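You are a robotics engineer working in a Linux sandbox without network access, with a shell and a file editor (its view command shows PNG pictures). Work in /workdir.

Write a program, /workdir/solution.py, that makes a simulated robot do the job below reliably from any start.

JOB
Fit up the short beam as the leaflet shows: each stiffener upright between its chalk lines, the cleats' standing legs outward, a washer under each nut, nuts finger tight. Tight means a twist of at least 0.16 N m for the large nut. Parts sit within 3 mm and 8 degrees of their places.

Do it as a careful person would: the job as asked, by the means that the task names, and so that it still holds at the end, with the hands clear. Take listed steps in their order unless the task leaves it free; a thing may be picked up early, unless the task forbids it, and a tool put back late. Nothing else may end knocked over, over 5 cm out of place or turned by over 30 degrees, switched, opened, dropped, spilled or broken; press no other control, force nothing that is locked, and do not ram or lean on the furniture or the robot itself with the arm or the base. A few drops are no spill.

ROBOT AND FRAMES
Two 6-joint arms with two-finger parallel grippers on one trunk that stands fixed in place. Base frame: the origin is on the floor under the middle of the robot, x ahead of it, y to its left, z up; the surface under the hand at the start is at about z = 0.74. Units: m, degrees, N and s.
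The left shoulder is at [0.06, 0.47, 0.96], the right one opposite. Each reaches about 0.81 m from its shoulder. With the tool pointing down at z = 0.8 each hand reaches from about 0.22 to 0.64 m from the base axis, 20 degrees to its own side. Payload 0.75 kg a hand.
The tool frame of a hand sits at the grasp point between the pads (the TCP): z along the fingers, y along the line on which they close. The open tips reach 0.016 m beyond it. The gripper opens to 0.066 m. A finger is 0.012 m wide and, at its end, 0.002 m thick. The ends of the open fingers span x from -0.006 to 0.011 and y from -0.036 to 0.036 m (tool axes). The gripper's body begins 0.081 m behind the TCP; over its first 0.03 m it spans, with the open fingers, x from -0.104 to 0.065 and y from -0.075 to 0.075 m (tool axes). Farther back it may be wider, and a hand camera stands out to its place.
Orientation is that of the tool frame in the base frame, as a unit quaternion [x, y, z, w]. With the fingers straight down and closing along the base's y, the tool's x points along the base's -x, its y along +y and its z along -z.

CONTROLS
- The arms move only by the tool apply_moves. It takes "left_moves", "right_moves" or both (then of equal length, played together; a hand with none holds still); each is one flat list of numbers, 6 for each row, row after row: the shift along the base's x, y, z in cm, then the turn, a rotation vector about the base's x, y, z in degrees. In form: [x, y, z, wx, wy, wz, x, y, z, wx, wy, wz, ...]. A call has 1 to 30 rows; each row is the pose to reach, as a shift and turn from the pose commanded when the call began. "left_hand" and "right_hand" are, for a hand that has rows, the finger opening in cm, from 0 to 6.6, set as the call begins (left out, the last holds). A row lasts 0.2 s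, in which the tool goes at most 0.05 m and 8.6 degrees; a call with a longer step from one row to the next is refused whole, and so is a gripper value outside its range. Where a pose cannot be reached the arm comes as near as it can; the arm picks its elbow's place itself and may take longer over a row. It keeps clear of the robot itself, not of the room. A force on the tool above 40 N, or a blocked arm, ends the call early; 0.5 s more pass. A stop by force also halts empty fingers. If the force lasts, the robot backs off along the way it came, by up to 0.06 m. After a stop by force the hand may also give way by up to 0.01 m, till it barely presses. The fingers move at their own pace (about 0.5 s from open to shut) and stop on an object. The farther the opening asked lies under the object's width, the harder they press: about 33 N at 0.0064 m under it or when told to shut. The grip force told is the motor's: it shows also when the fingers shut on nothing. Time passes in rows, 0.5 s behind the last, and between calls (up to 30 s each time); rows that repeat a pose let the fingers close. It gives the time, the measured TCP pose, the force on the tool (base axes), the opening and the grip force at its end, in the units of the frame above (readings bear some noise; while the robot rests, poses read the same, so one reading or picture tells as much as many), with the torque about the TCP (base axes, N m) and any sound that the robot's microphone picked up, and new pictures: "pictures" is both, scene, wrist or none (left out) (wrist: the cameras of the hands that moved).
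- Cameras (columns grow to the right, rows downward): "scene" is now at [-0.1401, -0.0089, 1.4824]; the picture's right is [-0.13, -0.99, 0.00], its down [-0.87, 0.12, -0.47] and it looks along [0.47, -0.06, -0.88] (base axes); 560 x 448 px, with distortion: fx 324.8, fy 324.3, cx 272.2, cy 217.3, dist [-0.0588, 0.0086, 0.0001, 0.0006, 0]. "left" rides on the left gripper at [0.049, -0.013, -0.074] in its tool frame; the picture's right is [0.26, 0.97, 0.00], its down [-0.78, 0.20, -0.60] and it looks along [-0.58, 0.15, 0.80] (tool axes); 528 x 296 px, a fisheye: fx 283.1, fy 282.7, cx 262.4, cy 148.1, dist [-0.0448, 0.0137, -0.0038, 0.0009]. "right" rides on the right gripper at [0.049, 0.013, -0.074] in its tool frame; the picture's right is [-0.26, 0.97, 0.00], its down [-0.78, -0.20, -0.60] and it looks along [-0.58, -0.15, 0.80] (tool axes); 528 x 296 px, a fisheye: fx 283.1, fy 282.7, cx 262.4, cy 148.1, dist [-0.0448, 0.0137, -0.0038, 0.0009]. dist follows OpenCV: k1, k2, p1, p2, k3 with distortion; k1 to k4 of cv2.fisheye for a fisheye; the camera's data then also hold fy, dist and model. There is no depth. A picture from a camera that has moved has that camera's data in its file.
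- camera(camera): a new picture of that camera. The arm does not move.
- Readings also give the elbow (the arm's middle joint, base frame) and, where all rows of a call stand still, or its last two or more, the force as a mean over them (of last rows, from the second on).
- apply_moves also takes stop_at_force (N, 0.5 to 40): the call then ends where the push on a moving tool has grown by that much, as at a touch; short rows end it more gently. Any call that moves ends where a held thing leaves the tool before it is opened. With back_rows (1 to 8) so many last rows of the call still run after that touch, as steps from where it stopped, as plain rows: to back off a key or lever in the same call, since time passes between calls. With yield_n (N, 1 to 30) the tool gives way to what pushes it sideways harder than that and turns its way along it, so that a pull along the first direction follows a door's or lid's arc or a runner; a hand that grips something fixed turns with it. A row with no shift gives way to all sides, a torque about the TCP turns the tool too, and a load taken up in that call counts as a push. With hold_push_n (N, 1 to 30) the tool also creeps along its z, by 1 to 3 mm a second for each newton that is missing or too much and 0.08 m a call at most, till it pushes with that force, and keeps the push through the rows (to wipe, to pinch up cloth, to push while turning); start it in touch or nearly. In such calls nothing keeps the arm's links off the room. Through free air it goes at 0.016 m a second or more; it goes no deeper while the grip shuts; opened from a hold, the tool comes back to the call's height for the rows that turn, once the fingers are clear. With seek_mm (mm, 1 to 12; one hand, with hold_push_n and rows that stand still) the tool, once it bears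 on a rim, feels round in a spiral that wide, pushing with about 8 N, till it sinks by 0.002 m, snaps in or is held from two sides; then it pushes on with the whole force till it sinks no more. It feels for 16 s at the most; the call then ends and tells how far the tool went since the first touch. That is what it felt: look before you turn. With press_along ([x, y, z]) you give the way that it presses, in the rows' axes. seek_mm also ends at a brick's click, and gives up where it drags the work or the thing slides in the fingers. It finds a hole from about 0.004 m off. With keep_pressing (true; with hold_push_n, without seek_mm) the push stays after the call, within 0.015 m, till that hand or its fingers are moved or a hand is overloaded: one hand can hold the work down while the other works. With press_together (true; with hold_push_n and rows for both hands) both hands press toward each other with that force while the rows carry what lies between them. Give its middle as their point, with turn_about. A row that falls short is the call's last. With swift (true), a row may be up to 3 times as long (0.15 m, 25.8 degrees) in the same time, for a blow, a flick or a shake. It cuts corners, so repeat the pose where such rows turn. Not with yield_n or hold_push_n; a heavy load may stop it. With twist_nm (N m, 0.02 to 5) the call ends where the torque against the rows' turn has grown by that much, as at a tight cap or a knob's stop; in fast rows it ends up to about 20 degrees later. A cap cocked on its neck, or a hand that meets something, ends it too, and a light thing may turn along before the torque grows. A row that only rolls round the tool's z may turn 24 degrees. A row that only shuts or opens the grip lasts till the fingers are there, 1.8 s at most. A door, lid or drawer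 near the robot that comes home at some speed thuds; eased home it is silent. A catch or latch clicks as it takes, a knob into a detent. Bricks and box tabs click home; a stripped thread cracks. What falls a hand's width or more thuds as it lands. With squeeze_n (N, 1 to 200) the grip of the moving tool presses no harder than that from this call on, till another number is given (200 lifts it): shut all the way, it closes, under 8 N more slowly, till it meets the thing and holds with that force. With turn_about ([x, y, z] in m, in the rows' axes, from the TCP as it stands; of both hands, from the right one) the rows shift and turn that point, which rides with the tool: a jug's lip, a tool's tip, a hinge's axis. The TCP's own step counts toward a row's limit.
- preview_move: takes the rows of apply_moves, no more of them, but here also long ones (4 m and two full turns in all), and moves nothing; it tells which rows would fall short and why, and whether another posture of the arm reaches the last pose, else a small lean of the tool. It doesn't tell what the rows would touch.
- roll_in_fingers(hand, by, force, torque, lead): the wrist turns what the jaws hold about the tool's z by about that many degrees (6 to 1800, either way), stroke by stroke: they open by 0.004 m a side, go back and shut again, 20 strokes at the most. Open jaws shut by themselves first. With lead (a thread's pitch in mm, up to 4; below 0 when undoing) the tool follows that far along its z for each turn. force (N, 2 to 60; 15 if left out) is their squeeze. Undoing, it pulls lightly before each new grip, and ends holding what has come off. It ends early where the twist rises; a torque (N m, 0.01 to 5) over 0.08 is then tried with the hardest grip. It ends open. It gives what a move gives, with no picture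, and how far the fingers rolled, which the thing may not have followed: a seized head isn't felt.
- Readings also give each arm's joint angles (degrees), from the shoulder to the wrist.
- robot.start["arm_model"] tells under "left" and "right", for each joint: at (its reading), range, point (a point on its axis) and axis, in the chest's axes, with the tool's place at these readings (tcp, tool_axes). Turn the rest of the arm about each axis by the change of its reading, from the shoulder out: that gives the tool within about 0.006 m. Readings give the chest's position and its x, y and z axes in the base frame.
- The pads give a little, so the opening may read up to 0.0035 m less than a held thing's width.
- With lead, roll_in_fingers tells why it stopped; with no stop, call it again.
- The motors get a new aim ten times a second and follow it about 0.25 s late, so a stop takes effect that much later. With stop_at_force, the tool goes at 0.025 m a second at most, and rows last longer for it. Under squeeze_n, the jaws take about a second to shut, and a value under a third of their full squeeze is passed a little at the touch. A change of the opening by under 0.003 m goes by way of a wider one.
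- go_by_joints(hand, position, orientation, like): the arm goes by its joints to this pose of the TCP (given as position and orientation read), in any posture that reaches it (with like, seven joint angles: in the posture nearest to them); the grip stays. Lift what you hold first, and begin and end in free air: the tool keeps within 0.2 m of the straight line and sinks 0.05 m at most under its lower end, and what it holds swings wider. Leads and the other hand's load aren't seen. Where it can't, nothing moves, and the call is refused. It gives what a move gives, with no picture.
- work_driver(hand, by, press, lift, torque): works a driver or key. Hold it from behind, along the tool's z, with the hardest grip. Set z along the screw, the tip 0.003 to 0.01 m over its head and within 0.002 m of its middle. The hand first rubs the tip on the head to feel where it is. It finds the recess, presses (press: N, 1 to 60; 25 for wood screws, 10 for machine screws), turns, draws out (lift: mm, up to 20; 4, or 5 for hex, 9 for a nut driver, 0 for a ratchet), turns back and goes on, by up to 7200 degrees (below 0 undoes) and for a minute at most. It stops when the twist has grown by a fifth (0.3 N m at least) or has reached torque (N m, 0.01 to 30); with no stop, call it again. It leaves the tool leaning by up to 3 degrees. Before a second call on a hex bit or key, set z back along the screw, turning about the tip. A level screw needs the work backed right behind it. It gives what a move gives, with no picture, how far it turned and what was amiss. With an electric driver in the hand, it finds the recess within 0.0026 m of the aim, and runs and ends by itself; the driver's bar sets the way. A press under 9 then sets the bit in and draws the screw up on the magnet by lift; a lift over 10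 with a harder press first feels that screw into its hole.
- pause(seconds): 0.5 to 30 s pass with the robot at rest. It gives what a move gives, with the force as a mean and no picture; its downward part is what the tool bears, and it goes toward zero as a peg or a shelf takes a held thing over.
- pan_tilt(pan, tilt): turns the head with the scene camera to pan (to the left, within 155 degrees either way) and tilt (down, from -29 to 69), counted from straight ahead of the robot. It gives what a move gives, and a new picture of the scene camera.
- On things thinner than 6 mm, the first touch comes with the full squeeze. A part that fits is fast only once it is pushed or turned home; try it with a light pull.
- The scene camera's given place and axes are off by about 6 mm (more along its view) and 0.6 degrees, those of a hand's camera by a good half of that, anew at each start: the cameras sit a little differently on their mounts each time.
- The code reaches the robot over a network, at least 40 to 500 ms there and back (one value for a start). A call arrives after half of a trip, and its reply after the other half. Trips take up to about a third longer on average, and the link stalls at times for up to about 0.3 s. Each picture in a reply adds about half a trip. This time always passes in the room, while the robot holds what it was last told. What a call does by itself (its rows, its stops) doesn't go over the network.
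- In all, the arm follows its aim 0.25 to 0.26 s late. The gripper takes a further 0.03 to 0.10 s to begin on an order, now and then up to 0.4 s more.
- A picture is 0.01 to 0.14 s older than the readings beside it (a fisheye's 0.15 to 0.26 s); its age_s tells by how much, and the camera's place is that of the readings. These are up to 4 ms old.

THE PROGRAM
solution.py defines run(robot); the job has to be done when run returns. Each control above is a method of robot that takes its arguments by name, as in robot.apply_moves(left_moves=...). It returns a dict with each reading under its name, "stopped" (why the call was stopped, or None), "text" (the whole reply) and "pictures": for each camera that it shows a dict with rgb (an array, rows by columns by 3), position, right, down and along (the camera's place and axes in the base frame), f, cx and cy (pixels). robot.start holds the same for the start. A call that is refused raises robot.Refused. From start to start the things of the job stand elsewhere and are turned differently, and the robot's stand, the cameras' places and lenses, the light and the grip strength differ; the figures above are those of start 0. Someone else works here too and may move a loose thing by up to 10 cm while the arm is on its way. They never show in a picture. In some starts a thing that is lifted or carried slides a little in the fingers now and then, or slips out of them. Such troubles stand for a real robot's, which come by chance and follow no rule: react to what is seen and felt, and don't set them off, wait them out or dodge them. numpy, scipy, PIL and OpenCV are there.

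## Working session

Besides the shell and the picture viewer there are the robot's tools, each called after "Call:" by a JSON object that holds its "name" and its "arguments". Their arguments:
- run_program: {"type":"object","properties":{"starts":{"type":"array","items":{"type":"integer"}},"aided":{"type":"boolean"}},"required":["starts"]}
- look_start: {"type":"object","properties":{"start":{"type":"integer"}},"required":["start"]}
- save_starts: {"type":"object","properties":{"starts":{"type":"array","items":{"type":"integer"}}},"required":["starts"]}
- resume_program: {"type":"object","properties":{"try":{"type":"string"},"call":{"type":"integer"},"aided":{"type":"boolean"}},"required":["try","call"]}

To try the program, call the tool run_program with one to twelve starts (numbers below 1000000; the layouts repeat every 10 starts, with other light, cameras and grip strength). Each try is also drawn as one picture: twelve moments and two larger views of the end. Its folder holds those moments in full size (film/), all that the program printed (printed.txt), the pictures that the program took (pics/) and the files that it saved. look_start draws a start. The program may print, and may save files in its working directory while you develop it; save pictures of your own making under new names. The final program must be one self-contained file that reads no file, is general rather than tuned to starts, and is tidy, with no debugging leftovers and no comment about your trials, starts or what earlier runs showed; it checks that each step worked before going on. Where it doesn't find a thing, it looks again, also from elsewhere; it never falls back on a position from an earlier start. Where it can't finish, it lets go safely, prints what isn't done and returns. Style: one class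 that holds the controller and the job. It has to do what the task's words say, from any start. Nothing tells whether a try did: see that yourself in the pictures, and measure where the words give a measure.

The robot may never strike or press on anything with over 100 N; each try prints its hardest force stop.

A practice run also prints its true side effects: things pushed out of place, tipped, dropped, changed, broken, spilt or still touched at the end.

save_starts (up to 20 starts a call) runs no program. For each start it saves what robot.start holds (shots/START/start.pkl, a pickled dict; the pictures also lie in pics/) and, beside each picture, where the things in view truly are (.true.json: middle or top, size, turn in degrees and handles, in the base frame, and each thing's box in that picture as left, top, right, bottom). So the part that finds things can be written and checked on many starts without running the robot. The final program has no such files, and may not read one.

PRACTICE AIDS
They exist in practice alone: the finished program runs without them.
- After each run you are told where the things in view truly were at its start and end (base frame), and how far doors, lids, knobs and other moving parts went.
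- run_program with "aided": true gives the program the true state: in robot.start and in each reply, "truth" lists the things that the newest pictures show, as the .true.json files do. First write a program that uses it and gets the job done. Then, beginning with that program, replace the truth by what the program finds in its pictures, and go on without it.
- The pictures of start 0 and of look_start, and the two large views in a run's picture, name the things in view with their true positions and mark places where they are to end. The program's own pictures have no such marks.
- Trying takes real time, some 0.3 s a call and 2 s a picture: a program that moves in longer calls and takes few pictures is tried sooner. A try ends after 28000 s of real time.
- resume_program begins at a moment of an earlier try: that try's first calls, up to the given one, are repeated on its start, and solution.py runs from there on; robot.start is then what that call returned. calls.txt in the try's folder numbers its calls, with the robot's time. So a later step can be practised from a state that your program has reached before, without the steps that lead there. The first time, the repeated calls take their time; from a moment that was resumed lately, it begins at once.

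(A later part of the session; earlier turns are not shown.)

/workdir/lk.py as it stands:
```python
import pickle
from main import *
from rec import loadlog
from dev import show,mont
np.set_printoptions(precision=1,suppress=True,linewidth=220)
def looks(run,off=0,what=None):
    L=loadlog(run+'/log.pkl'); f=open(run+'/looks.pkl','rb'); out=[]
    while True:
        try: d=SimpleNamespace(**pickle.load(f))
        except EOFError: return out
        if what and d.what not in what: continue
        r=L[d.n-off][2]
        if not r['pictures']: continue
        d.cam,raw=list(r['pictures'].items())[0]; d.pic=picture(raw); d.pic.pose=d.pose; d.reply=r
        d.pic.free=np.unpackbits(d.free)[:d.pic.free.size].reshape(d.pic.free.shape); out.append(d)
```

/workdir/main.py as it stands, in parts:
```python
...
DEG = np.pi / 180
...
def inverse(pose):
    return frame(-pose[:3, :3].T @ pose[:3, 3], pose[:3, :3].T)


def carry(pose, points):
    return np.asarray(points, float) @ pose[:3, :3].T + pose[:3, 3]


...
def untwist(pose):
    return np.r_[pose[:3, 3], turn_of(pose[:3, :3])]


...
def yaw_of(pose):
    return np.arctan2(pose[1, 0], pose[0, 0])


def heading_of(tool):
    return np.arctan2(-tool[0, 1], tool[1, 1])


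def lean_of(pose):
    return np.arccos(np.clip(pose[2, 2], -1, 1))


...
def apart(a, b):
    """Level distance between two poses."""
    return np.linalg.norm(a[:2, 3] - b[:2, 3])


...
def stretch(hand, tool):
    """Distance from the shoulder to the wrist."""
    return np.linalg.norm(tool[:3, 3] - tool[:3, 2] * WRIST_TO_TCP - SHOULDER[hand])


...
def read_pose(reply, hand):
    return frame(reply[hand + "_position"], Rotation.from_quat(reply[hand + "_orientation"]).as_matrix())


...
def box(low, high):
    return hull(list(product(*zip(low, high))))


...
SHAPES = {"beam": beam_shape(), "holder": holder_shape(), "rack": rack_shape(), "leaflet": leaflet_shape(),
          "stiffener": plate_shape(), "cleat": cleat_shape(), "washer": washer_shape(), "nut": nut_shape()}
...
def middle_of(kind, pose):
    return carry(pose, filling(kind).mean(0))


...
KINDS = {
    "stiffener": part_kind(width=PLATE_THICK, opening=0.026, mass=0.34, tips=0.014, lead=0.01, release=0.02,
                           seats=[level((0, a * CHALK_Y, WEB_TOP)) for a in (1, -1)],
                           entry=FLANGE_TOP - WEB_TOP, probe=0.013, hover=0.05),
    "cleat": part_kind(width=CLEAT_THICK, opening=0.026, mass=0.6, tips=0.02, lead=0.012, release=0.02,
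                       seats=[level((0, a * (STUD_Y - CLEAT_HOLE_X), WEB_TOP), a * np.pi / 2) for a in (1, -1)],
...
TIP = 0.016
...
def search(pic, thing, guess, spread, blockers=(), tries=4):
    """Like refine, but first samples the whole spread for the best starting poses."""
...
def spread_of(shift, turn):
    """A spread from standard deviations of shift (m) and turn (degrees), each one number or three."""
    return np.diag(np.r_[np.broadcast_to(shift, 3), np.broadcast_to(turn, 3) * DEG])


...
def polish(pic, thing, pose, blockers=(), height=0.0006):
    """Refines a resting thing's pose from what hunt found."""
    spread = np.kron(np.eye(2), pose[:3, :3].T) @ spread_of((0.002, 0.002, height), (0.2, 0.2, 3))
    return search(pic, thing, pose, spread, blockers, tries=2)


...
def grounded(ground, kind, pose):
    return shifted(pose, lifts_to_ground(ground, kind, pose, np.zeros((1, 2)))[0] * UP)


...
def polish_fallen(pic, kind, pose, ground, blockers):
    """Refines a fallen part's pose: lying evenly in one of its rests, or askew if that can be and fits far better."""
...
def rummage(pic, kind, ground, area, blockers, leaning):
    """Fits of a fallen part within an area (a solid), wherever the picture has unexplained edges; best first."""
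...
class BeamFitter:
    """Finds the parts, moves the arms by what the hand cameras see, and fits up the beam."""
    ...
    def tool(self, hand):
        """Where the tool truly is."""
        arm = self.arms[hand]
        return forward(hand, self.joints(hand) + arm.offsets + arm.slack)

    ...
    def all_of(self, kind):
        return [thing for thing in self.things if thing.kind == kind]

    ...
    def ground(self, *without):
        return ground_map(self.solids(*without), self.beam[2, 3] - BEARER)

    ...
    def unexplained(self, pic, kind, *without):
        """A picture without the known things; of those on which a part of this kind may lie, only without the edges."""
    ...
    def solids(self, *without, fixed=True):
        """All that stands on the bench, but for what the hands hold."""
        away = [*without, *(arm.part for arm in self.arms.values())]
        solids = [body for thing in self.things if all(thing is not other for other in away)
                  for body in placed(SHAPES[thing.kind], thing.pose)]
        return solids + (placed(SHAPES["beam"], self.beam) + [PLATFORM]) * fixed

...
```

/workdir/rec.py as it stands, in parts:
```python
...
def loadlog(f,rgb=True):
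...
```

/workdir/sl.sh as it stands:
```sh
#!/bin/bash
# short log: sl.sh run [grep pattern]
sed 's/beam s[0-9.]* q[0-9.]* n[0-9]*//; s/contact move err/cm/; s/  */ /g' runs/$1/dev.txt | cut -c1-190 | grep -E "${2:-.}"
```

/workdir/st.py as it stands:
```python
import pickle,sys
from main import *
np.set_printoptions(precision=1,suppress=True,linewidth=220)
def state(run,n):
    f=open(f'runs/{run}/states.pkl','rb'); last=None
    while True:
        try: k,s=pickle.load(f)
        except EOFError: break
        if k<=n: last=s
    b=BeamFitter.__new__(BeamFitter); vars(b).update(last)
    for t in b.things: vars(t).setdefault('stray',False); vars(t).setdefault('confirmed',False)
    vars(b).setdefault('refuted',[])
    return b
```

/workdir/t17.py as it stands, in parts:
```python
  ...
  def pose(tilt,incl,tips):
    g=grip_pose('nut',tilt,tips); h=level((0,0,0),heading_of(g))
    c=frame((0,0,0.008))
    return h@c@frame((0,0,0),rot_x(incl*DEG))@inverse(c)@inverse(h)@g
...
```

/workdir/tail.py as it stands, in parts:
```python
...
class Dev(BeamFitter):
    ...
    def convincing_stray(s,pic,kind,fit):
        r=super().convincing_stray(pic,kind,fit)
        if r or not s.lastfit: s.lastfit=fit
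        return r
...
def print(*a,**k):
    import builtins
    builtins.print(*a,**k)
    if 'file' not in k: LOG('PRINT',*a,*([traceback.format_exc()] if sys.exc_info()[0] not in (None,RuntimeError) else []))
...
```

View /workdir/v/a.png

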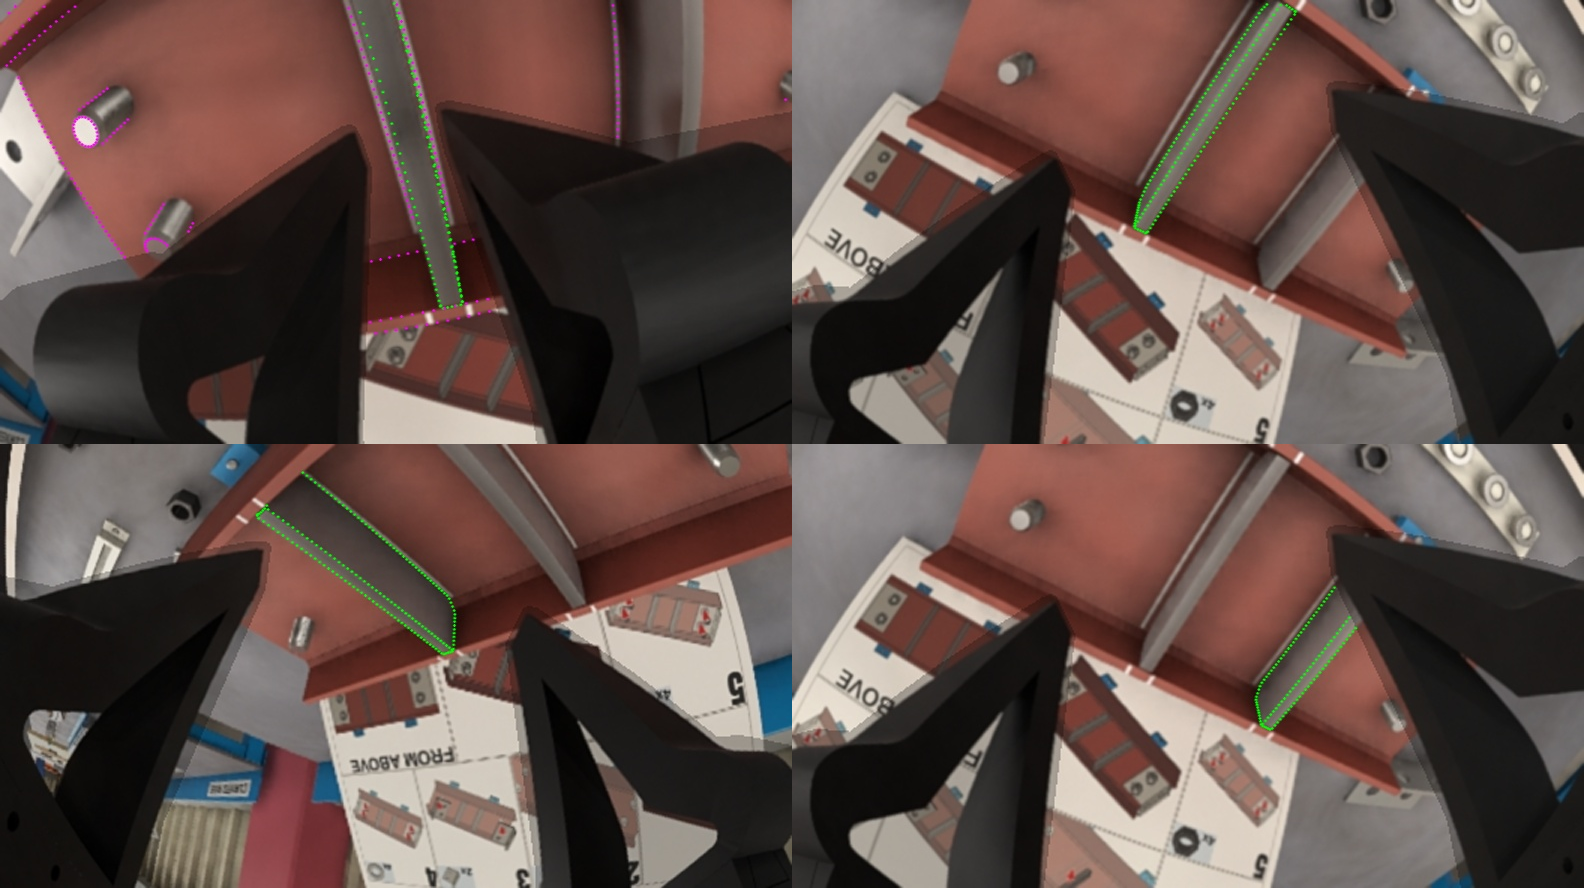

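```bash
cd /workdir && cat > t27.py <<'EOF'
from lk import *
from st import state
import time
for run,n in (('025_start55',58),('025_start50',106)):
    Ls=looks('runs/'+run,0,['see']); Ls=[d for d in Ls if n-3<=d.n<=n][-2:]
    s=state(run,n); s.beam=Ls[-1].beam; s.things=Ls[-1].things
    for a in s.arms.values(): a.part=None
    part=min(s.all_of(Ls[-1].kind),key=lambda p:apart(p.pose,Ls[-1].guess)); kind=part.kind
    rel=lambda p:f"{(inverse(s.beam)@p)[:3,3]*1000} y{yaw_of(p)/DEG:.0f} L{lean_of(p)/DEG:.0f}"
    g=s.ground(part); print(run,rel(part.pose),'grounded',rel(grounded(g,kind,part.pose)))
    for d in Ls:
        v=s.unexplained(d.pic,kind,part)
        for name,p in (('raw',d.pic),('view',v)):
            f=polish(p,SHAPES[kind],part.pose,s.solids(part),0.001); print(d.n,name,rel(f.pose),f"s{f.share:.2f} q{f.quality:.2f} n{f.size:.0f}",s.convincing_stray(p,kind,f),np.linalg.eigvalsh(f.info[:3,:3]))
        f=polish_fallen(v,kind,part.pose,g,s.solids(part)); print('  pf',f and (rel(f.pose),f.share))
        m=middle_of(kind,part.pose); r=np.array([1,1,4])*0.06; t=time.process_time()
        for f in rummage(v,kind,g,box(m-r,m+r),s.solids(part),False)[:4]: print('    r',rel(f.pose),f"s{f.share:.2f} q{f.quality:.2f} n{f.size:.0f}")
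        print(time.process_time()-t)
EOF
OMP_NUM_THREADS=1 python3 t27.py
```

```text
025_start55 [ -0.1 -42.2  44.6] y-1 L0 grounded [ -0.1 -42.2  43.6] y-1 L0
56 raw [ -1.1 -43.4  44.8] y-0 L0 s0.98 q0.94 n111 True [1.4e+06 1.1e+07 3.1e+08]
56 view [  0.1 -43.4  44.6] y-0 L0 s1.00 q0.96 n94 False [1.4e+05 4.3e+05 2.8e+08]
  pf ('[ -0.1 -43.2  43.7] y-0 L0', np.float64(1.0))
    r [  2.4 -43.2  43.7] y-0 L0 s1.00 q0.96 n95
    r [  2.2 -43.2  43.7] y-0 L0 s1.00 q0.96 n94
    r [  2.4 -43.2  43.7] y180 L0 s1.00 q0.96 n94
    r [  3.3 -43.2  43.7] y-0 L0 s0.99 q0.95 n94
3.4929535809999996
58 raw [ -1.1 -42.6  44.3] y-0 L0 s1.00 q0.78 n102 True [1.8e+06 1.8e+07 1.7e+08]
58 view [ -0.1 -41.5  44.7] y0 L0 s0.99 q0.74 n46 False [3.2e-25 2.0e+04 1.0e+08]
  pf ('[  0.9 -42.4  43.7] y0 L0', np.float64(1.0))
    r [ -7.4 -41.8  45.9] y0 L2 s0.85 q0.68 n56
    r [  1.2 -42.4  43.7] y0 L0 s0.99 q0.75 n51
    r [  1.1 -42.9  43.6] y-180 L0 s1.00 q0.74 n50
    r [  1.  -42.1  43.9] y1 L0 s0.99 q0.74 n49
3.3654166970000006
025_start50 [   1.6 -162.2   42.2] y-89 L0 grounded [   1.6 -162.2   67.4] y-89 L0
105 raw [   1.8 -162.    42.9] y-89 L0 s0.95 q0.85 n153 True [7.1e+06 9.9e+07 2.3e+08]
105 view [   1.8 -162.1   43. ] y-89 L0 s0.98 q0.90 n102 True [6.3e+06 8.9e+07 1.5e+08]
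  pf ('[   0.4 -164.    67.3] y-89 L0', np.float64(0.5659444779500986))
    r [ -61.4 -154.5  119.6] y-2 L90 s0.80 q0.65 n146
    r [ -29.8 -137.9   67.4] y-180 L0 s0.59 q0.42 n188
    r [ -61.4 -175.8  119.7] y1 L90 s0.82 q0.68 n102
    r [   0.4 -164.    67.4] y-89 L0 s0.57 q0.47 n135
4.648163125
106 raw [   2.1 -162.1   43.1] y-89 L0 s0.99 q0.88 n126 True [2.2e+06 5.3e+07 2.7e+08]
106 view [   2.1 -162.1   43. ] y-89 L0 s0.99 q0.88 n87 True [1.4e+06 4.1e+07 2.0e+08]
  pf ('[   2.1 -162.4   67.5] y-89 L0', np.float64(0.2517221032969979))
    r [ -16.3 -181.1   67.2] y-91 L0 s0.40 q0.27 n144
    r [ -15.9 -181.    67.1] y-91 L0 s0.38 q0.27 n143
    r [ -23.9 -174.6   67. ] y-91 L0 s0.39 q0.29 n136
    r [ -10.6 -137.5  104.5] y-97 L90 s0.44 q0.37 n92
4.409717323000001
```

```bash
cd /workdir && for r in 46 47 56; do echo == $r; ./sl.sh 025_start$r | grep -B7 -A3 'PRINT Trouble' | cut -c1-170; done
```

```text
== 46
224/544s strokes left t-20 [-213.5 -198.5 -183.5 -168.5] op0.032 4s
226/556s nut True z11.7 d[ 0.2 -0.4 0.3] 0 z0.817 y-57 t0 | 82>85:-3w23
239/580s nut True z11.0 d[-0.2 0.1 -0. ] 16 z0.816 y-167 t0 | 45>53:10w24 45>47:6w25
252/605s nut True z10.8 d[ 0.1 -0.1 0.3] -0 z0.816 y117 t0 | 45>37:18w26 45>43:17w23
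281/650s nut True z10.4 d[-0.1 0.2 0.2] 0 z0.815 y-2 t0 | 45>46:20w24 45>45:21w23
295/676s nut True z9.6 d[-0. -0. -0.1] 2 z0.815 y-121 t0 | 45>50:20w23 45>54:19w23
303/694s nut True z9.0 d[0. 0. 0.1] -0 z0.814 y117 t0 | 45>56:12w23 45>47:9w23
PRINT Trouble: the fingers missed a nut
331/736s strokes left t-20 [-214.5 -198.5 -184.5 -168.5] op0.032 4s
333/746s nut True z8.5 d[ 0.2 -0.2 -0.2] -1 z0.814 y56 t0 | 45>45:20w23
341/764s nut True z8.1 d[-0.3 0.3 0.3] -0 z0.813 y-64 t0 | 46>46:19w24 46>46:20w24
== 47
136/347s see True s0.87 q0.63 n62 [-173.7 131.8 3.8] y-90 moved [-0.7 -0.2 0. ] true [0.42, 0.082] z0.756 y-90 t0
139/352s grasp w 0.0282 28.2 off [ 2.1 -0.3 0.2]
140/356s held [-0.9 0.3 -0.2] [-0.5 -0.7 0. ] at [ 28.8 150.2 93.6] y9 lean0.7 true [0.622, 0.102] z0.845 y-92 t0
141/358s held [-0.3 -0. 0.2] [-0.1 -0.8 0. ] at [ 28.5 150.1 74.2] y10 lean0.9 true [0.621, 0.101] z0.826 y-92 t1
145/363s cm [ 0.9 -0.7 4.5] F [-0.1, -0.2, 1.7] [ 29. 149.2 63.9] y10
146/365s cm [-0.1 -0.8 -1.1] F [-1.1, 0.0, -3.0] [ 28.7 148.4 70.8] y10
147/366s held [-0.1 0. -0.3] [ 0.4 -8.9 -0.1] at [ 28.3 148.8 74.9] y9 L9 lean8.9 true [0.621, 0.1] z0.825 y-95 t9
PRINT Trouble: the washer has slid too far in the fingers
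147/366s PUTASIDE left
148/371s held [ 0.1 -0.1 0.2] [ 1. 0.2 -0.1] at [ 30.7 253.7 15.5] y-40 lean0.8 true [0.624, 0.205] z0.767 y-143 t2
150/374s cm [0.6 0.8 5.6] F [-5.5, 4.6, 7.5] [ 29.6 252.8 -7.7] y-40
--
408/976s held [-0.1 0.1 0.4] [-0.1 0.4 0.1] at [-27.4 151.3 73.4] y-71 lean0.3 true [0.566, 0.102] z0.824 y-132 t1
413/982s cm [ 0.8 -1.1 4.9] F [1.6, -1.1, 5.2] [-27.1 148.8 66.4] y-71
416/989s strokes left t-20 [-203.9 -203.9 -158.9 -158.9] op0.032 3s
418/998s nut True z11.3 d[ 0.7 -0.8 0. ] 5 z0.817 y115 t0 | 121>120:4w23
444/1037s nut True z10.8 d[-0.2 0.5 0.5] 2 z0.816 y-52 t0 | 45>45:-2w23 45>44:-4w23 45>46:7w23
457/1058s nut True z10.1 d[-0. -0.1 -0. ] -0 z0.815 y-174 t0 | 45>45:-10w23 45>44:-5w23
467/1076s nut True z9.4 d[-0.1 0.1 -0. ] 1 z0.815 y68 t0 | 45>44:4w23 45>57:-1w23
PRINT Trouble: the fingers missed a nut
487/1102s strokes left t-20 [-203.9 -203.9 -158.9 -158.9] op0.032 2s
489/1109s nut True z9.2 d[ 0.2 -0.2 -0.2] -16 z0.814 y52 t0 | 
501/1132s nut True z8.4 d[-0.2 0.3 0.2] 2 z0.814 y-110 t0 | 45>45:-3w23 45>43:-6w23 45>49:3w23
== 56
372/921s see True s0.93 q0.88 n72 [-223.5 -102.4 -13.1] y27 moved [0.2 1.1 0. ] beam nofit true [0.37, -0.203] z0.74 y27 t0
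375/925s grasp w 0.023 22.3 off [-0.2 -0.2 -0. ]
376/930s held [-0.1 -0. 0.9] [ 0.2 0.1 -0. ] at [-28.5 151. 94.2] y-32 lean0.5 true [0.566, 0.05] z0.847 y-31 t0
377/932s held [-0.1 -0.1 0.1] [ 0.3 -0.4 -0. ] at [-28.4 150.8 74.9] y-31 lean0.3 true [0.566, 0.049] z0.827 y-31 t0
379/935s cm [-0.7 0.2 4. ] F [-3.4, -3.6, 7.7] [-28.7 150.1 65.4] y-31
382/939s strokes left t-20 [-213.4 -197.4 -185.4 -169.4] op0.032 5s
386/961s nut True z12.1 d[ 0.4 -0.5 0.4] -0 z0.817 y-68 t0 | 36>36:-6w23
PRINT Trouble: the fingers missed a nut
414/995s strokes left t-20 [-213.4 -197.4 -186.4 -170.4] op0.032 5s
416/1005s nut True z12.1 d[ 0.1 0.2 -0. ] -24 z0.817 y-91 t0 | 
PRINT Trouble: the fingers missed a nut
439/1036s strokes left t-20 [-213.4 -197.4 -186.4 -170.4] op0.032 4s
441/1045s nut True z12.4 d[-0.2 0.1 0.3] 0 z0.817 y-91 t0 | 
475/1092s nut True z11.4 d[-0. -0.3 -0.4] 3 z0.817 y-180 t0 | 43>28:9w24 43>50:0w23
```

```bash
cd /workdir && for r in 600 607; do echo == $r; ./sl.sh 025_start$r | grep -v '^ *\(File\|self\|step\|~\|def\|try\|elif\|Trace\|TypeE\)' | grep -A60 -m1 'DROP' | grep -v ' cm \| held ' | head -48 | cut -c1-150; done
```

```text
== 600
24/76s DROP stiffener 8 20 soft [-79.2 286.2 110.5] y-75
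PRINT Trouble: injected drop
31/86s notice stiffener []
33/105s survey le[674 10] ra[269 55] wa[269 136] wa[269 82] wa[270 28] wa[270 -26] ho[ 301 -397] st[ 301 -397] ho[299 291] nu[ 259 -123] nu[ 237 -258]
34/118s notice stiffener [('stiffener', '[-63.8 -86.8 78.9] y90 L35')]
35/134s see False nofit [-63.8 -86.8 78.9] y90 L35 moved [0. 0. 0.] true [0.3, -0.395] z0.743 y-90 t0
37/145s see False nofit [-63.8 -86.8 78.9] y90 L35 moved [0. 0. 0.] true [0.3, -0.395] z0.743 y-90 t0
37/145s notice stiffener []
37/145s CONFIRM stiffener [-63.8 -86.8 78.9] y90 L35 -> False [-63.8 -86.8 78.9] y90 L35 true [0.3, -0.395] z0.743 y-90 t0 34s
38/178s notice stiffener []
40/200s notice stiffener []
42/224s notice stiffener []
43/243s notice stiffener []
44/260s notice stiffener []
45/277s notice stiffener []
46/300s notice stiffener []
47/313s notice stiffener []
48/332s notice stiffener []
49/351s notice stiffener []
50/370s notice stiffener [('stiffener', '[-22.7 275.2 -1.9] y102 L90')]
51/377s see False nofit [-22.7 275.2 -1.9] y102 L90 moved [0. 0. 0.] true [0.442, 0.23] z0.746 y-78 t90
52/381s see False nofit [-22.7 275.2 -1.9] y102 L90 moved [0. 0. 0.] true [0.442, 0.23] z0.746 y-78 t90
52/381s CONFIRM stiffener [-22.7 275.2 -1.9] y102 L90 -> True [-21.5 276.5 -7.8] y102 L81 true [0.442, 0.23] z0.746 y-78 t90 23s
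52/381s STANDUP stiffener 1 [-21.5 276.5 -7.8] y102 L81 true [0.442, 0.23] z0.746 y-78 t90
52/381s SHOVE stiffener [-21.5 276.5 -7.8] y102 L81 (array([30., 52., 0.]), 'left', np.float64(7.016709298534876e-15))
53/407s see True nofit [-22.2 275.9 -2.1] y102 L90 moved [-0.7 -0.7 5.7] true [0.442, 0.23] z0.746 y-78 t90
55/410s STANDUP stiffener 1 [-22.2 275.9 -2.1] y102 L90 true [0.442, 0.23] z0.746 y-78 t90
56/415s see True nofit [-21.9 276.6 -2. ] y102 L90 moved [0.3 0.7 0.1] true [0.442, 0.23] z0.746 y-78 t90
59/420s grasp w 0.0375 32.1 off [ 1.9 -0.5 -0. ]
59/420s PUTASIDE left
66/438s see False nofit [ 26.4 351.3 -12.5] y150 moved [0. 0. 0.] true [0.481, 0.317] z0.74 y-30 t90
67/442s see False nofit [ 26.4 351.3 -12.5] y150 moved [0. 0. 0.] true [0.481, 0.317] z0.74 y-30 t90
67/442s CONFIRM stiffener [ 26.4 351.3 -12.5] y150 -> True [ 26.8 351.4 -9.2] y150 L90 true [0.481, 0.317] z0.74 y-30 t90 9s
67/442s STANDUP stiffener 1 [ 26.8 351.4 -9.2] y150 L90 true [0.481, 0.317] z0.74 y-30 t90
68/455s see True nofit [ 27.2 350.7 -8.8] y150 L90 moved [ 0.5 -0.7 0.4] beam nofit true [0.481, 0.317] z0.74 y-30 t90
71/460s grasp w 0.0374 31.8 off [ 0.1 0.8 -0. ]
71/460s HANDOVER left
80/487s PUTASIDE right
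86/500s see True s0.91 q0.60 n134 [-149.1 -94.7 -12. ] y-89 moved [ 0.6 0.3 -0.3] true [0.296, -0.145] z0.74 y91 t0
86/500s PLAN stiffener [-149.1 -94.7 -12. ] y-89 -> 0 seat right c0.6 t20 h91>0 0s
87/504s see True s0.85 q0.52 n109 [-149.3 -95.6 -11.6] y-89 moved [-0.2 -0.9 0.4] true [0.296, -0.145] z0.74 y91 t0
90/509s grasp w 0.0074 32.1 off [ 0.4 -0.7 0.2]
107/539s seated True [-0.2 45. 43.8] y0 lean0.0 true [0.445, -0.005] z0.795 y0 t0
== 607
23/80s DROP stiffener 19 19 open [-231.7 99.8 13.5] y-90
PRINT Trouble: injected drop
28/88s notice stiffener [('stiffener', '[-230.9 105.5 -11.9] y92')]
29/94s see False nofit [-230.9 105.5 -11.9] y92 moved [0. 0. 0.] true [0.364, 0.056] z0.74 y-89 t0
30/99s see False nofit [-230.9 105.5 -11.9] y92 moved [0. 0. 0.] true [0.364, 0.056] z0.74 y-89 t0
30/99s CONFIRM stiffener [-230.9 105.5 -11.9] y92 -> True [-230.7 105.5 -11.9] y91 true [0.364, 0.056] z0.74 y-89 t0 7s
30/99s PLAN stiffener [-230.7 105.5 -11.9] y91 -> 0 seat right c3.3 t50 h91>-0 1s
32/118s see True nofit [-228.8 105.5 -12.6] y91 moved [ 2. 0. -0.7] beam nofit true [0.364, 0.056] z0.74 y-89 t0
36/123s grasp w 0.0075 30.9 off [ 0.1 -0.6 -0.1]
50/148s seated True [ 0.1 45.6 43.6] y-0 lean0.0 true [0.595, -0.005] z0.795 y-180 t0
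50/148s PLAN stiffener [-145.5 -345.2 -9. ] y89 -> 1 seat right c1.9 t33 h88>-0 0s
51/156s see True s0.93 q0.76 n111 [-144.7 -339.7 -10.2] y90 moved [ 0.9 5.6 -1.2] true [0.45, -0.395] z0.743 y-90 t0
52/157s see True s0.93 q0.75 n122 [-144.2 -340.4 -9.8] y90 moved [ 0.5 -0.7 0.4] true [0.45, -0.395] z0.743 y-90 t0
55/162s grasp w 0.0077 31.6 off [-0. -1.2 -0.2]
69/188s seated True [ -0.2 -44.4 44. ] y0 lean0.0 true [0.595, -0.095] z0.795 y-180 t0
69/188s PLAN cleat [117.7 356.3 -12. ] y-152 -> 0 drag left c5.8 t35 h-62>-62 0s
71/198s see True s0.93 q0.69 n162 [108. 348.2 -13.7] y25 moved [-9.8 -8.1 -1.7] beam nofit true [0.706, 0.299] z0.74 y25 t0
71/198s PLAN cleat [108. 348.2 -13.7] y25 -> 0 drag left c7.2 t35 h-41>-41 0s
72/203s see True s0.95 q0.74 n169 [108.1 348. -13.8] y25 moved [ 0.2 -0.2 -0.1] beam nofit true [0.706, 0.299] z0.74 y25 t0
76/209s grasp w 0.0056 31.6 off [-0.9 0.4 -0.2]
80/216s see True s0.88 q0.61 n176 [ 30. 406.1 -12.9] y50 moved [24. 0.7 -1.5] beam nofit true [0.628, 0.357] z0.74 y51 t0
80/216s PLAN cleat [ 30. 406.1 -12.9] y50 -> 0 drag left c2.6 t15 h-40>-40 0s
81/221s see True s0.85 q0.66 n172 [ 29.9 408.1 -13.2] y50 moved [-0.1 2. -0.3] beam nofit true [0.628, 0.357] z0.74 y51 t0
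84/226s grasp w 0.0058 30.9 off [ 0.5 -0.1 -0. ]
88/233s see True s0.81 q0.55 n163 [-71.6 464.5 -13.4] y51 moved [ 1. 0.9 -2.2] beam nofit true [0.526, 0.415] z0.74 y51 t0
88/233s PLAN cleat [-71.6 464.5 -13.4] y51 -> 0 seat left c0.7 t30 h-40>-0 0s
89/238s see True s0.79 q0.54 n170 [-71.3 463.7 -12.8] y51 moved [ 0.3 -0.8 0.6] beam nofit true [0.526, 0.415] z0.74 y51 t0
92/242s grasp w 0.0059 31.1 off [ 0.9 -0.4 0.1]
93/246s DROP cleat 14 20 open [ 13.1 285.3 110.9] y75
 !94 heard: thud
PRINT Trouble: injected drop
98/255s END {'stiffener': 0, 'cleat': 1, 'washer': 0, 'nut': 0}
```

```bash
cd /workdir && cat > t28.py <<'EOF'
from lk import *
from st import state
import sys
run,a,b=sys.argv[1],int(sys.argv[2]),int(sys.argv[3])
L=loadlog('runs/'+run+'/log.pkl'); s=state(run,b)
for n in range(a,b):
    name,kw,r=L[n]; h='left' if 'left_moves' in kw or kw.get('hand')=='left' else 'right'
    s.reply=r; t=s.tool(h); rel=inverse(s.beam)@t
    tr=[x for x in r.get('truth',[]) if x['name']=='large nut']; tr=tr and min(tr,key=lambda x:np.linalg.norm(x['centre'][:2]-t[:2,3]))
    print(n,name[:5],len(kw.get(h+'_moves',[]))//6,kw.get(h+'_hand',''),carry(rel,(0.005,0,TIP))*1000,f"h{heading_of(t)/DEG:.0f}",'w',r[h+'_grip_width'],r[h+'_force'],tr and (tr['foot_top_z'][0],tr['yaw'],tr['tilt']),(r['stopped'] or '')[:30])
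EOF
OMP_NUM_THREADS=1 python3 t28.py 025_start56 382 414; python3 - <<'EOF'
import cv2,numpy as np,glob
fs=[glob.glob(f'runs/025_start600/ov/{n:04d}_notice_st*')[0] for n in (31,34,50)]+['runs/025_start600/ov/0052_id0.jpg']
ims=[cv2.imread(f) for f in fs]
cv2.imwrite('v/a.png',np.vstack([np.hstack(ims[:2]),np.hstack(ims[2:])]))
EOF
```

```text
382 apply 1 3.2 [-27.6 150.6  74.1] h23 w 0.0323 [0.1, -0.5, -1.4] (0.817, -68.0, 0) 
383 apply 27  [-351.5 -370.3  253.7] h0 w 0.0323 [3.0, 0.8, 0.0] (0.74, 15.0, 0) 
384 apply 24 3.2 [-55.4 304.  140. ] h-150 w 0.0321 [-5.0, 3.4, -0.8] (0.817, -68.0, 0) 
385 apply 7  [-23.2 150.8  87.3] h175 w 0.0321 [-5.8, 5.4, -0.6] (0.817, -68.0, 0) 
386 apply 9 3.2 [-20.5 150.8  81.3] h-169 w 0.0321 [4.2, -4.6, -0.5] (0.817, -68.0, 0) 
387 apply 3  [-21.2 151.   69. ] h-169 w 0.0321 [2.7, -2.4, 0.8] (0.817, -68.0, 0) 
388 apply 3  [-21.1 151.1  73.1] h-169 w 0.0321 [1.4, -1.3, -1.9] (0.817, -68.0, 0) 
389 apply 1 0.0 [-17.7 153.3  83.3] h-169 w 0.0 [-2.8, 1.9, -1.0] (0.817, -109.0, 0) 
390 apply 1  [-16.9 153.1  83.2] h-169 w 0.0 [-1.3, 0.4, -1.0] (0.817, -109.0, 0) 
391 apply 1 3.2 [-16.5 152.6  91.6] h-169 w 0.0321 [-4.1, 3.9, -0.9] (0.817, -109.0, 0) 
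392 apply 3  [-21.6 151.6  81.9] h-170 w 0.0321 [1.8, -1.2, 1.2] (0.817, -109.0, 0) 
393 apply 3  [-21.9 150.4  84.2] h-169 w 0.0321 [2.2, -2.0, -1.4] (0.817, -109.0, 0) 
394 apply 3  [-19.7 150.7  88.9] h-170 w 0.0321 [-3.3, 3.8, -0.2] (0.817, -109.0, 0) 
395 apply 2  [-20.  151.8  85.8] h-169 w 0.0321 [3.0, -2.0, -1.3] (0.817, -109.0, 0) 
396 apply 2  [-22.1 151.   84.6] h-169 w 0.0321 [6.3, -6.6, -1.0] (0.817, -109.0, 0) 
397 apply 5  [-21.2 151.1  74.8] h-169 w 0.0321 [0.6, -0.3, 1.3] (0.817, -109.0, 0) 
398 apply 2  [-21.5 151.9  65.7] h-169 w 0.0321 [1.1, -1.3, 0.1] (0.817, -109.0, 0) 
399 apply 3  [-19.5 150.   75.9] h-169 w 0.0321 [3.3, -2.5, -1.0] (0.817, -109.0, 0) 
400 apply 1 0.0 [-13.9 154.4  81.4] h-169 w 0.0 [6.2, -4.7, 0.5] (0.817, -104.0, 0) 
401 apply 1  [-14.3 152.9  84.1] h-169 w 0.0 [4.4, -3.8, -0.6] (0.817, -104.0, 0) 
402 apply 1 3.2 [-14.8 153.1  83. ] h-169 w 0.0321 [-3.0, 2.8, -0.3] (0.817, -91.0, 0) 
403 apply 2  [-21.3 150.9  90.7] h-169 w 0.0321 [-5.2, 5.1, -0.6] (0.817, -91.0, 0) 
404 apply 2  [-20.6 150.7  87.5] h-169 w 0.0321 [-4.3, 3.8, 0.4] (0.817, -91.0, 0) 
405 apply 2  [-20.7 151.1  85.3] h-169 w 0.0321 [2.3, -2.5, 1.4] (0.817, -91.0, 0) 
406 apply 6  [-21.5 150.   69.5] h-169 w 0.0321 [1.0, -1.7, 1.6] (0.817, -91.0, 0) 
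407 apply 2  [-20.7 151.7  68.7] h-169 w 0.0321 [-3.5, 3.8, 0.3] (0.817, -91.0, 0) 
408 apply 3  [-20.5 149.6  77.5] h-170 w 0.0321 [5.8, -6.0, -0.9] (0.817, -91.0, 0) 
409 apply 5  [-20.5 150.6  89.1] h-169 w 0.0321 [5.6, -5.5, -1.1] (0.817, -91.0, 0) 
410 apply 3  [-20.1 152.2  82.9] h-169 w 0.0321 [-5.3, 5.8, -0.7] (0.817, -91.0, 0) 
411 apply 2  [-20.1 152.3  86.1] h-169 w 0.0321 [-5.3, 4.3, -0.3] (0.817, -91.0, 0) 
412 apply 2  [-20.8 150.2  89.2] h-169 w 0.0321 [-3.7, 3.1, 0.8] (0.817, -91.0, 0) 
413 apply 3  [-21.3 151.9  82.5] h-169 w 0.0321 [3.4, -3.9, -0.6] (0.817, -91.0, 0) 
```

View /workdir/v/a.png

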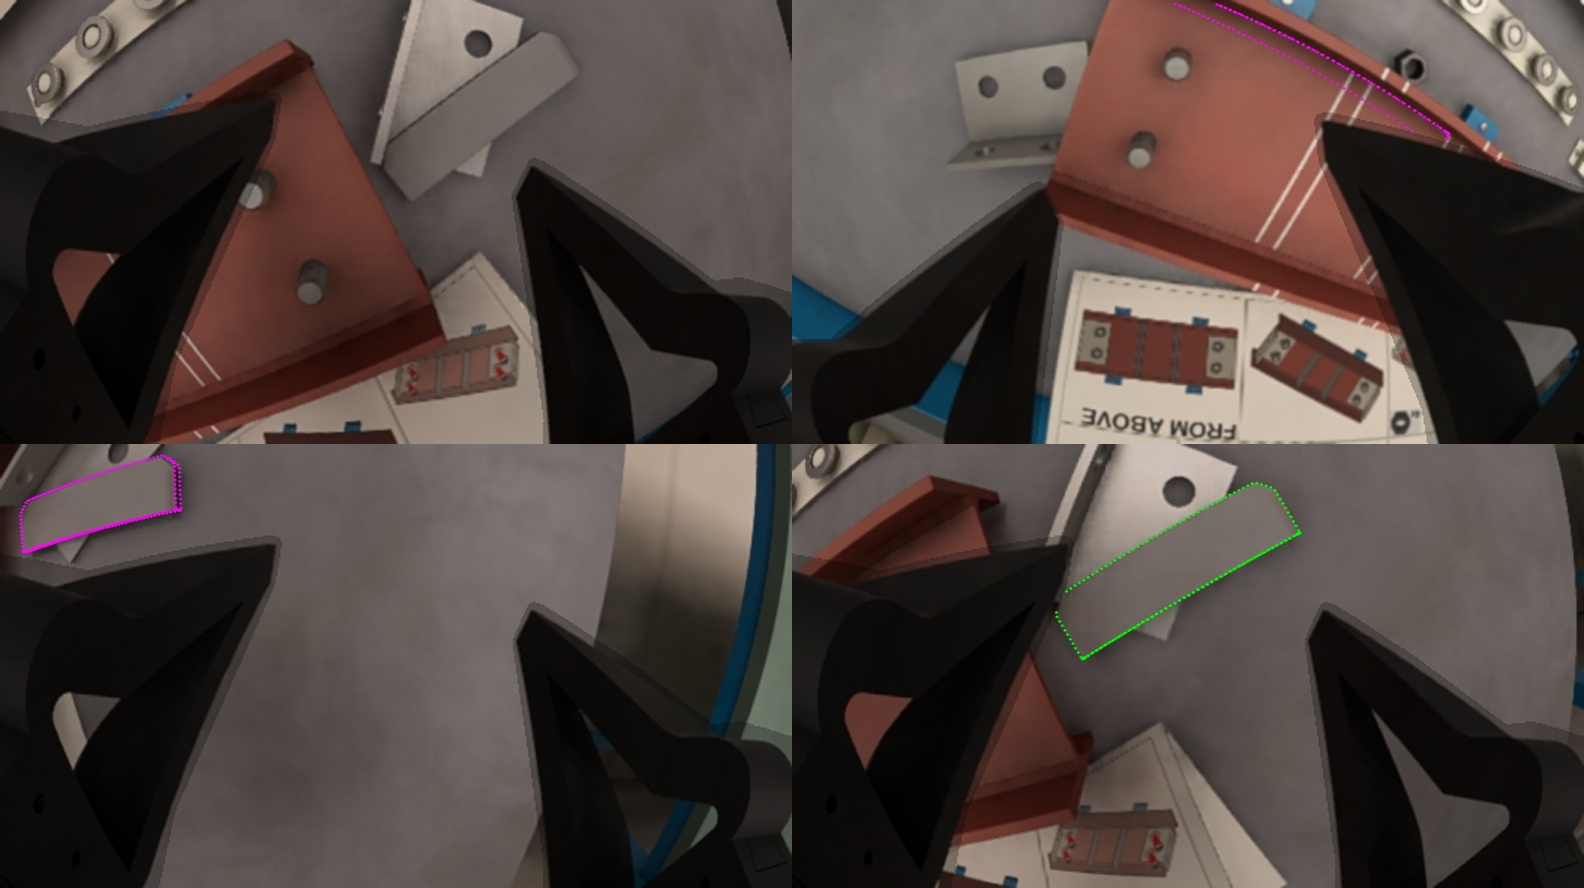

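```bash
cd /workdir && python3 - <<'EOF'
from lk import *
L=loadlog('runs/025_start56/log.pkl')
for n in list(range(385,404)):
    name,kw,r=L[n]; h='left'; m=np.array(kw.get('left_moves',[0]*6)).reshape(-1,6)
    print(n,r['time_s'],len(m),m[-1]*[10,10,10,1,1,1],r['left_joint angles'],np.array(r['left_position'])*1000,f"{stretch(h,read_pose(r,h)):.4f}")
print(L[389][2]['text'][:900])
EOF
```

```text
385 958.1 7 [  25.2 -147.2  -50.2    1.6   -3.9  -35.2] [43.8, 65.0, 0.0, 23.9, -12.9, 74.4, -140.4] [562.1  48.4 852.1] 0.6023
386 960.6 9 [ 4.2 -1.2 10.3 -7.9 -0.7 16.1] [43.8, 66.2, 0.0, 22.8, -13.4, 73.9, -123.3] [564.7  46.9 846.1] 0.6028
387 962.4 3 [ -0.8   3.  -28.4   1.2   1.8   0.2] [43.8, 67.5, 0.0, 22.4, -13.2, 73.6, -123.1] [564.1  47.  833.8] 0.6031
388 963.7 3 [ 3.3 -2.7 29.5 -1.5 -1.9 -0.4] [43.8, 66.5, 0.0, 23.6, -13.1, 73.1, -123.2] [564.2  47.2 837.9] 0.6026
389 965.0 1 [0. 0. 0. 0. 0. 0.] [43.5, 66.3, 0.0, 22.2, -13.4, 74.3, -123.5] [567.5  49.3 848.1] 0.6032
390 965.8 1 [ 0.5  2.2 -0.7  0.6  0.1  0.3] [43.5, 66.3, 0.0, 22.3, -13.5, 74.0, -123.5] [568.2  49.2 847.9] 0.6032
391 966.9 1 [0. 0. 0. 0. 0. 0.] [43.5, 66.1, 0.0, 21.1, -13.5, 74.9, -123.6] [568.5  48.7 856.3] 0.6034
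392 968.2 3 [-5.7 -2.  -9.5  0.8  1.4 -0.4] [43.8, 67.3, 0.0, 20.3, -13.1, 75.9, -123.9] [563.8  47.7 846.7] 0.6041
393 969.4 3 [ 2.8 -1.8 22.  -1.6 -1.5  0.4] [43.8, 66.7, 0.0, 21.2, -12.9, 75.3, -123.6] [563.4  46.6 849. ] 0.6034
394 970.7 3 [  0.7   5.  -22.    1.8   1.2  -0.1] [43.7, 68.0, 0.0, 17.8, -13.0, 77.2, -124.3] [565.6  46.8 853.7] 0.6052
395 971.8 2 [-0.2 -4.6 22.4 -1.6 -1.4  0. ] [43.7, 67.1, 0.0, 20.2, -13.2, 75.9, -123.8] [565.3  47.9 850.6] 0.6042
396 972.9 2 [-1.2 -1.2 -0.7 -0.3  0.3 -0.1] [43.9, 66.4, 0.0, 21.7, -13.2, 75.1, -123.5] [563.2  47.1 849.4] 0.6033
397 974.6 5 [  0.3   4.9 -38.9   1.6   1.6   0.3] [43.8, 66.4, 0.0, 23.5, -13.2, 73.3, -122.9] [564.1  47.2 839.6] 0.6023
398 975.6 2 [ 0.2 -0.7  2.8  0.1 -0.2 -0.4] [43.8, 67.7, 0.0, 22.5, -13.2, 73.6, -123.3] [563.9  47.9 830.5] 0.6031
399 976.9 3 [ 2.5 -2.7 24.4 -1.7 -1.6  0.3] [43.8, 67.6, 0.0, 21.0, -13.2, 74.4, -123.2] [565.7  46.1 840.7] 0.6040
400 978.0 1 [0. 0. 0. 0. 0. 0.] [43.2, 65.6, 0.0, 24.3, -13.5, 72.0, -122.7] [571.   50.5 846.1] 0.6016
401 978.9 1 [ 4.4  4.1 -2.5  0.1 -0.5  0.4] [43.3, 65.5, 0.0, 24.0, -13.5, 72.2, -122.7] [570.6  49.1 848.8] 0.6019
402 979.9 1 [0. 0. 0. 0. 0. 0.] [43.4, 65.3, 0.0, 24.6, -13.6, 71.9, -122.7] [570.2  49.2 847.7] 0.6020
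403 981.0 2 [-9.1 -3.3 -5.6  1.4  1.9 -1. ] [43.8, 65.2, 0.0, 23.0, -13.0, 74.5, -123.5] [563.9  47.1 855.5] 0.6026
time_s: 965.0
left_position: [0.5675, 0.0493, 0.8481]
left_orientation: [0.977, 0.097, 0.184, 0.04]
left_force: [-2.8, 1.9, -1.0]
left_mean force: [-2.66, 3.23, -0.92]
left_moment: [0.1, 0.03, 0.07]
left_grip_width: 0.0
left_finger_force: 16.4
left_joint angles: [43.5, 66.3, 0.0, 22.2, -13.4, 74.3, -123.5]
left_elbow: [0.276, 0.2651, 1.028]
right_position: [0.2472, -0.4762, 1.0189]
right_orientation: [-0.009, 1.0, -0.024, -0.007]
right_force: [1.2, -0.4, 0.1]
right_mean force: [1.54, 0.29, 0.07]
right_moment: [-0.05, -0.05, -0.02]
right_grip_width: 0.0323
right_finger_force: 0.1
right_joint angles: [1.0, -32.0, 0.0, 127.3, -2.7, 85.6, 0.2]
right_elbow: [-0.0479, -0.4738, 1.2468]
left joints allow a turn about the tool's z of: [50.0, -290.0]
chest position: [-0.0, -0.0002, 0.9599]
chest axes: [[1.0, 0.0, 0.0], [0.0, 1.0, 0.0], [0.0, 0.0, 1.0]]
head pan, tilt: [-0.1, 50.0]
```

```bash
cd /workdir && cat > t29.py <<'EOF'
from lk import *
import glob
for run in sorted(glob.glob('runs/025_start[45]?'))+sorted(glob.glob('runs/024_start5[47]')):
    out=[]
    for d in looks(run,0,['seated']):
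        s=BeamFitter.__new__(BeamFitter); s.beam=d.beam; s.things=d.things; s.arms={}; kind=d.kind
        cam=d.pic.pose[:3,3]+d.pic.pose[:3,2]*0.1
        part=min(s.all_of(kind),key=lambda p:np.linalg.norm(p.pose[:3,3]-cam)); goal=min((s.beam@x for x in KINDS[kind].seats),key=lambda g:apart(g,part.pose))
        spread = {"stiffener": spread_of((0.0005, 0.002, 0.001), (0.15, 0.5, 1.5)),"cleat": spread_of((0.001, 0.001, 0.002), (1, 1, 1.5)),"washer": spread_of((0.0006, 0.0006, 0.003), (1, 1, 1.5))}[kind]
        f=search(d.pic,SHAPES[kind],goal,spread,s.solids(part)); e=untwist(inverse(goal)@f.pose)
        out.append(f"{kind[0]}{f.share:.2f}/{np.linalg.norm(e[:3])*1000:.1f}")
    print(run[5:],*out)
EOF
OMP_NUM_THREADS=1 python3 t29.py
```

```text
025_start45 s0.96/0.6 s0.95/1.2 c0.91/0.9 c0.90/1.4 w0.84/2.9 w0.87/3.0 w0.86/1.3 w0.89/0.5 s0.97/0.7 s0.88/1.0
025_start46 s0.96/0.8 s0.96/1.2 c0.84/0.8 c0.85/0.5 w0.93/0.6 w0.89/0.8 w0.97/0.6 w0.93/1.0 s0.93/2.5 s0.98/0.9
025_start47 s0.99/0.4 s0.92/0.5 c0.93/1.0 c0.87/1.4 w0.88/1.0 w0.84/0.6 w0.89/0.8 w0.93/1.4 s0.92/0.6 s0.83/2.3
025_start50 s0.96/0.6 s0.95/1.1 c0.94/1.2 c0.92/2.1
025_start51 s0.98/1.1 s0.94/1.0
025_start55 s0.99/0.6 s0.82/3.0
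025_start56 s0.96/0.2 s0.96/0.8 c0.93/1.1 c0.83/1.4 w0.91/0.9 w0.88/0.4 w0.90/0.6 w0.91/1.3 s0.74/1.0 s0.82/0.7
025_start58 s0.97/0.7 s0.92/0.5 c0.91/1.1 c0.80/1.1 w0.90/0.7 w0.93/1.1 w0.89/0.4 w0.91/0.5 s0.84/0.8 s0.87/1.9
025_start59 s0.96/1.3 s0.92/1.2
024_start54 s0.94/0.3 s0.94/0.5 c0.83/0.6 c0.88/0.9 w0.89/1.0 w0.92/1.6 w0.90/0.9 w0.94/0.8 s0.85/0.2 s0.72/1.1Traceback (most recent call last):
  File "/workdir/t29.py", line 10, in <module>
    f=search(d.pic,SHAPES[kind],goal,spread,s.solids(part)); e=untwist(inverse(goal)@f.pose)
                                                                                     ^^^^^^
AttributeError: 'NoneType' object has no attribute 'pose'
```

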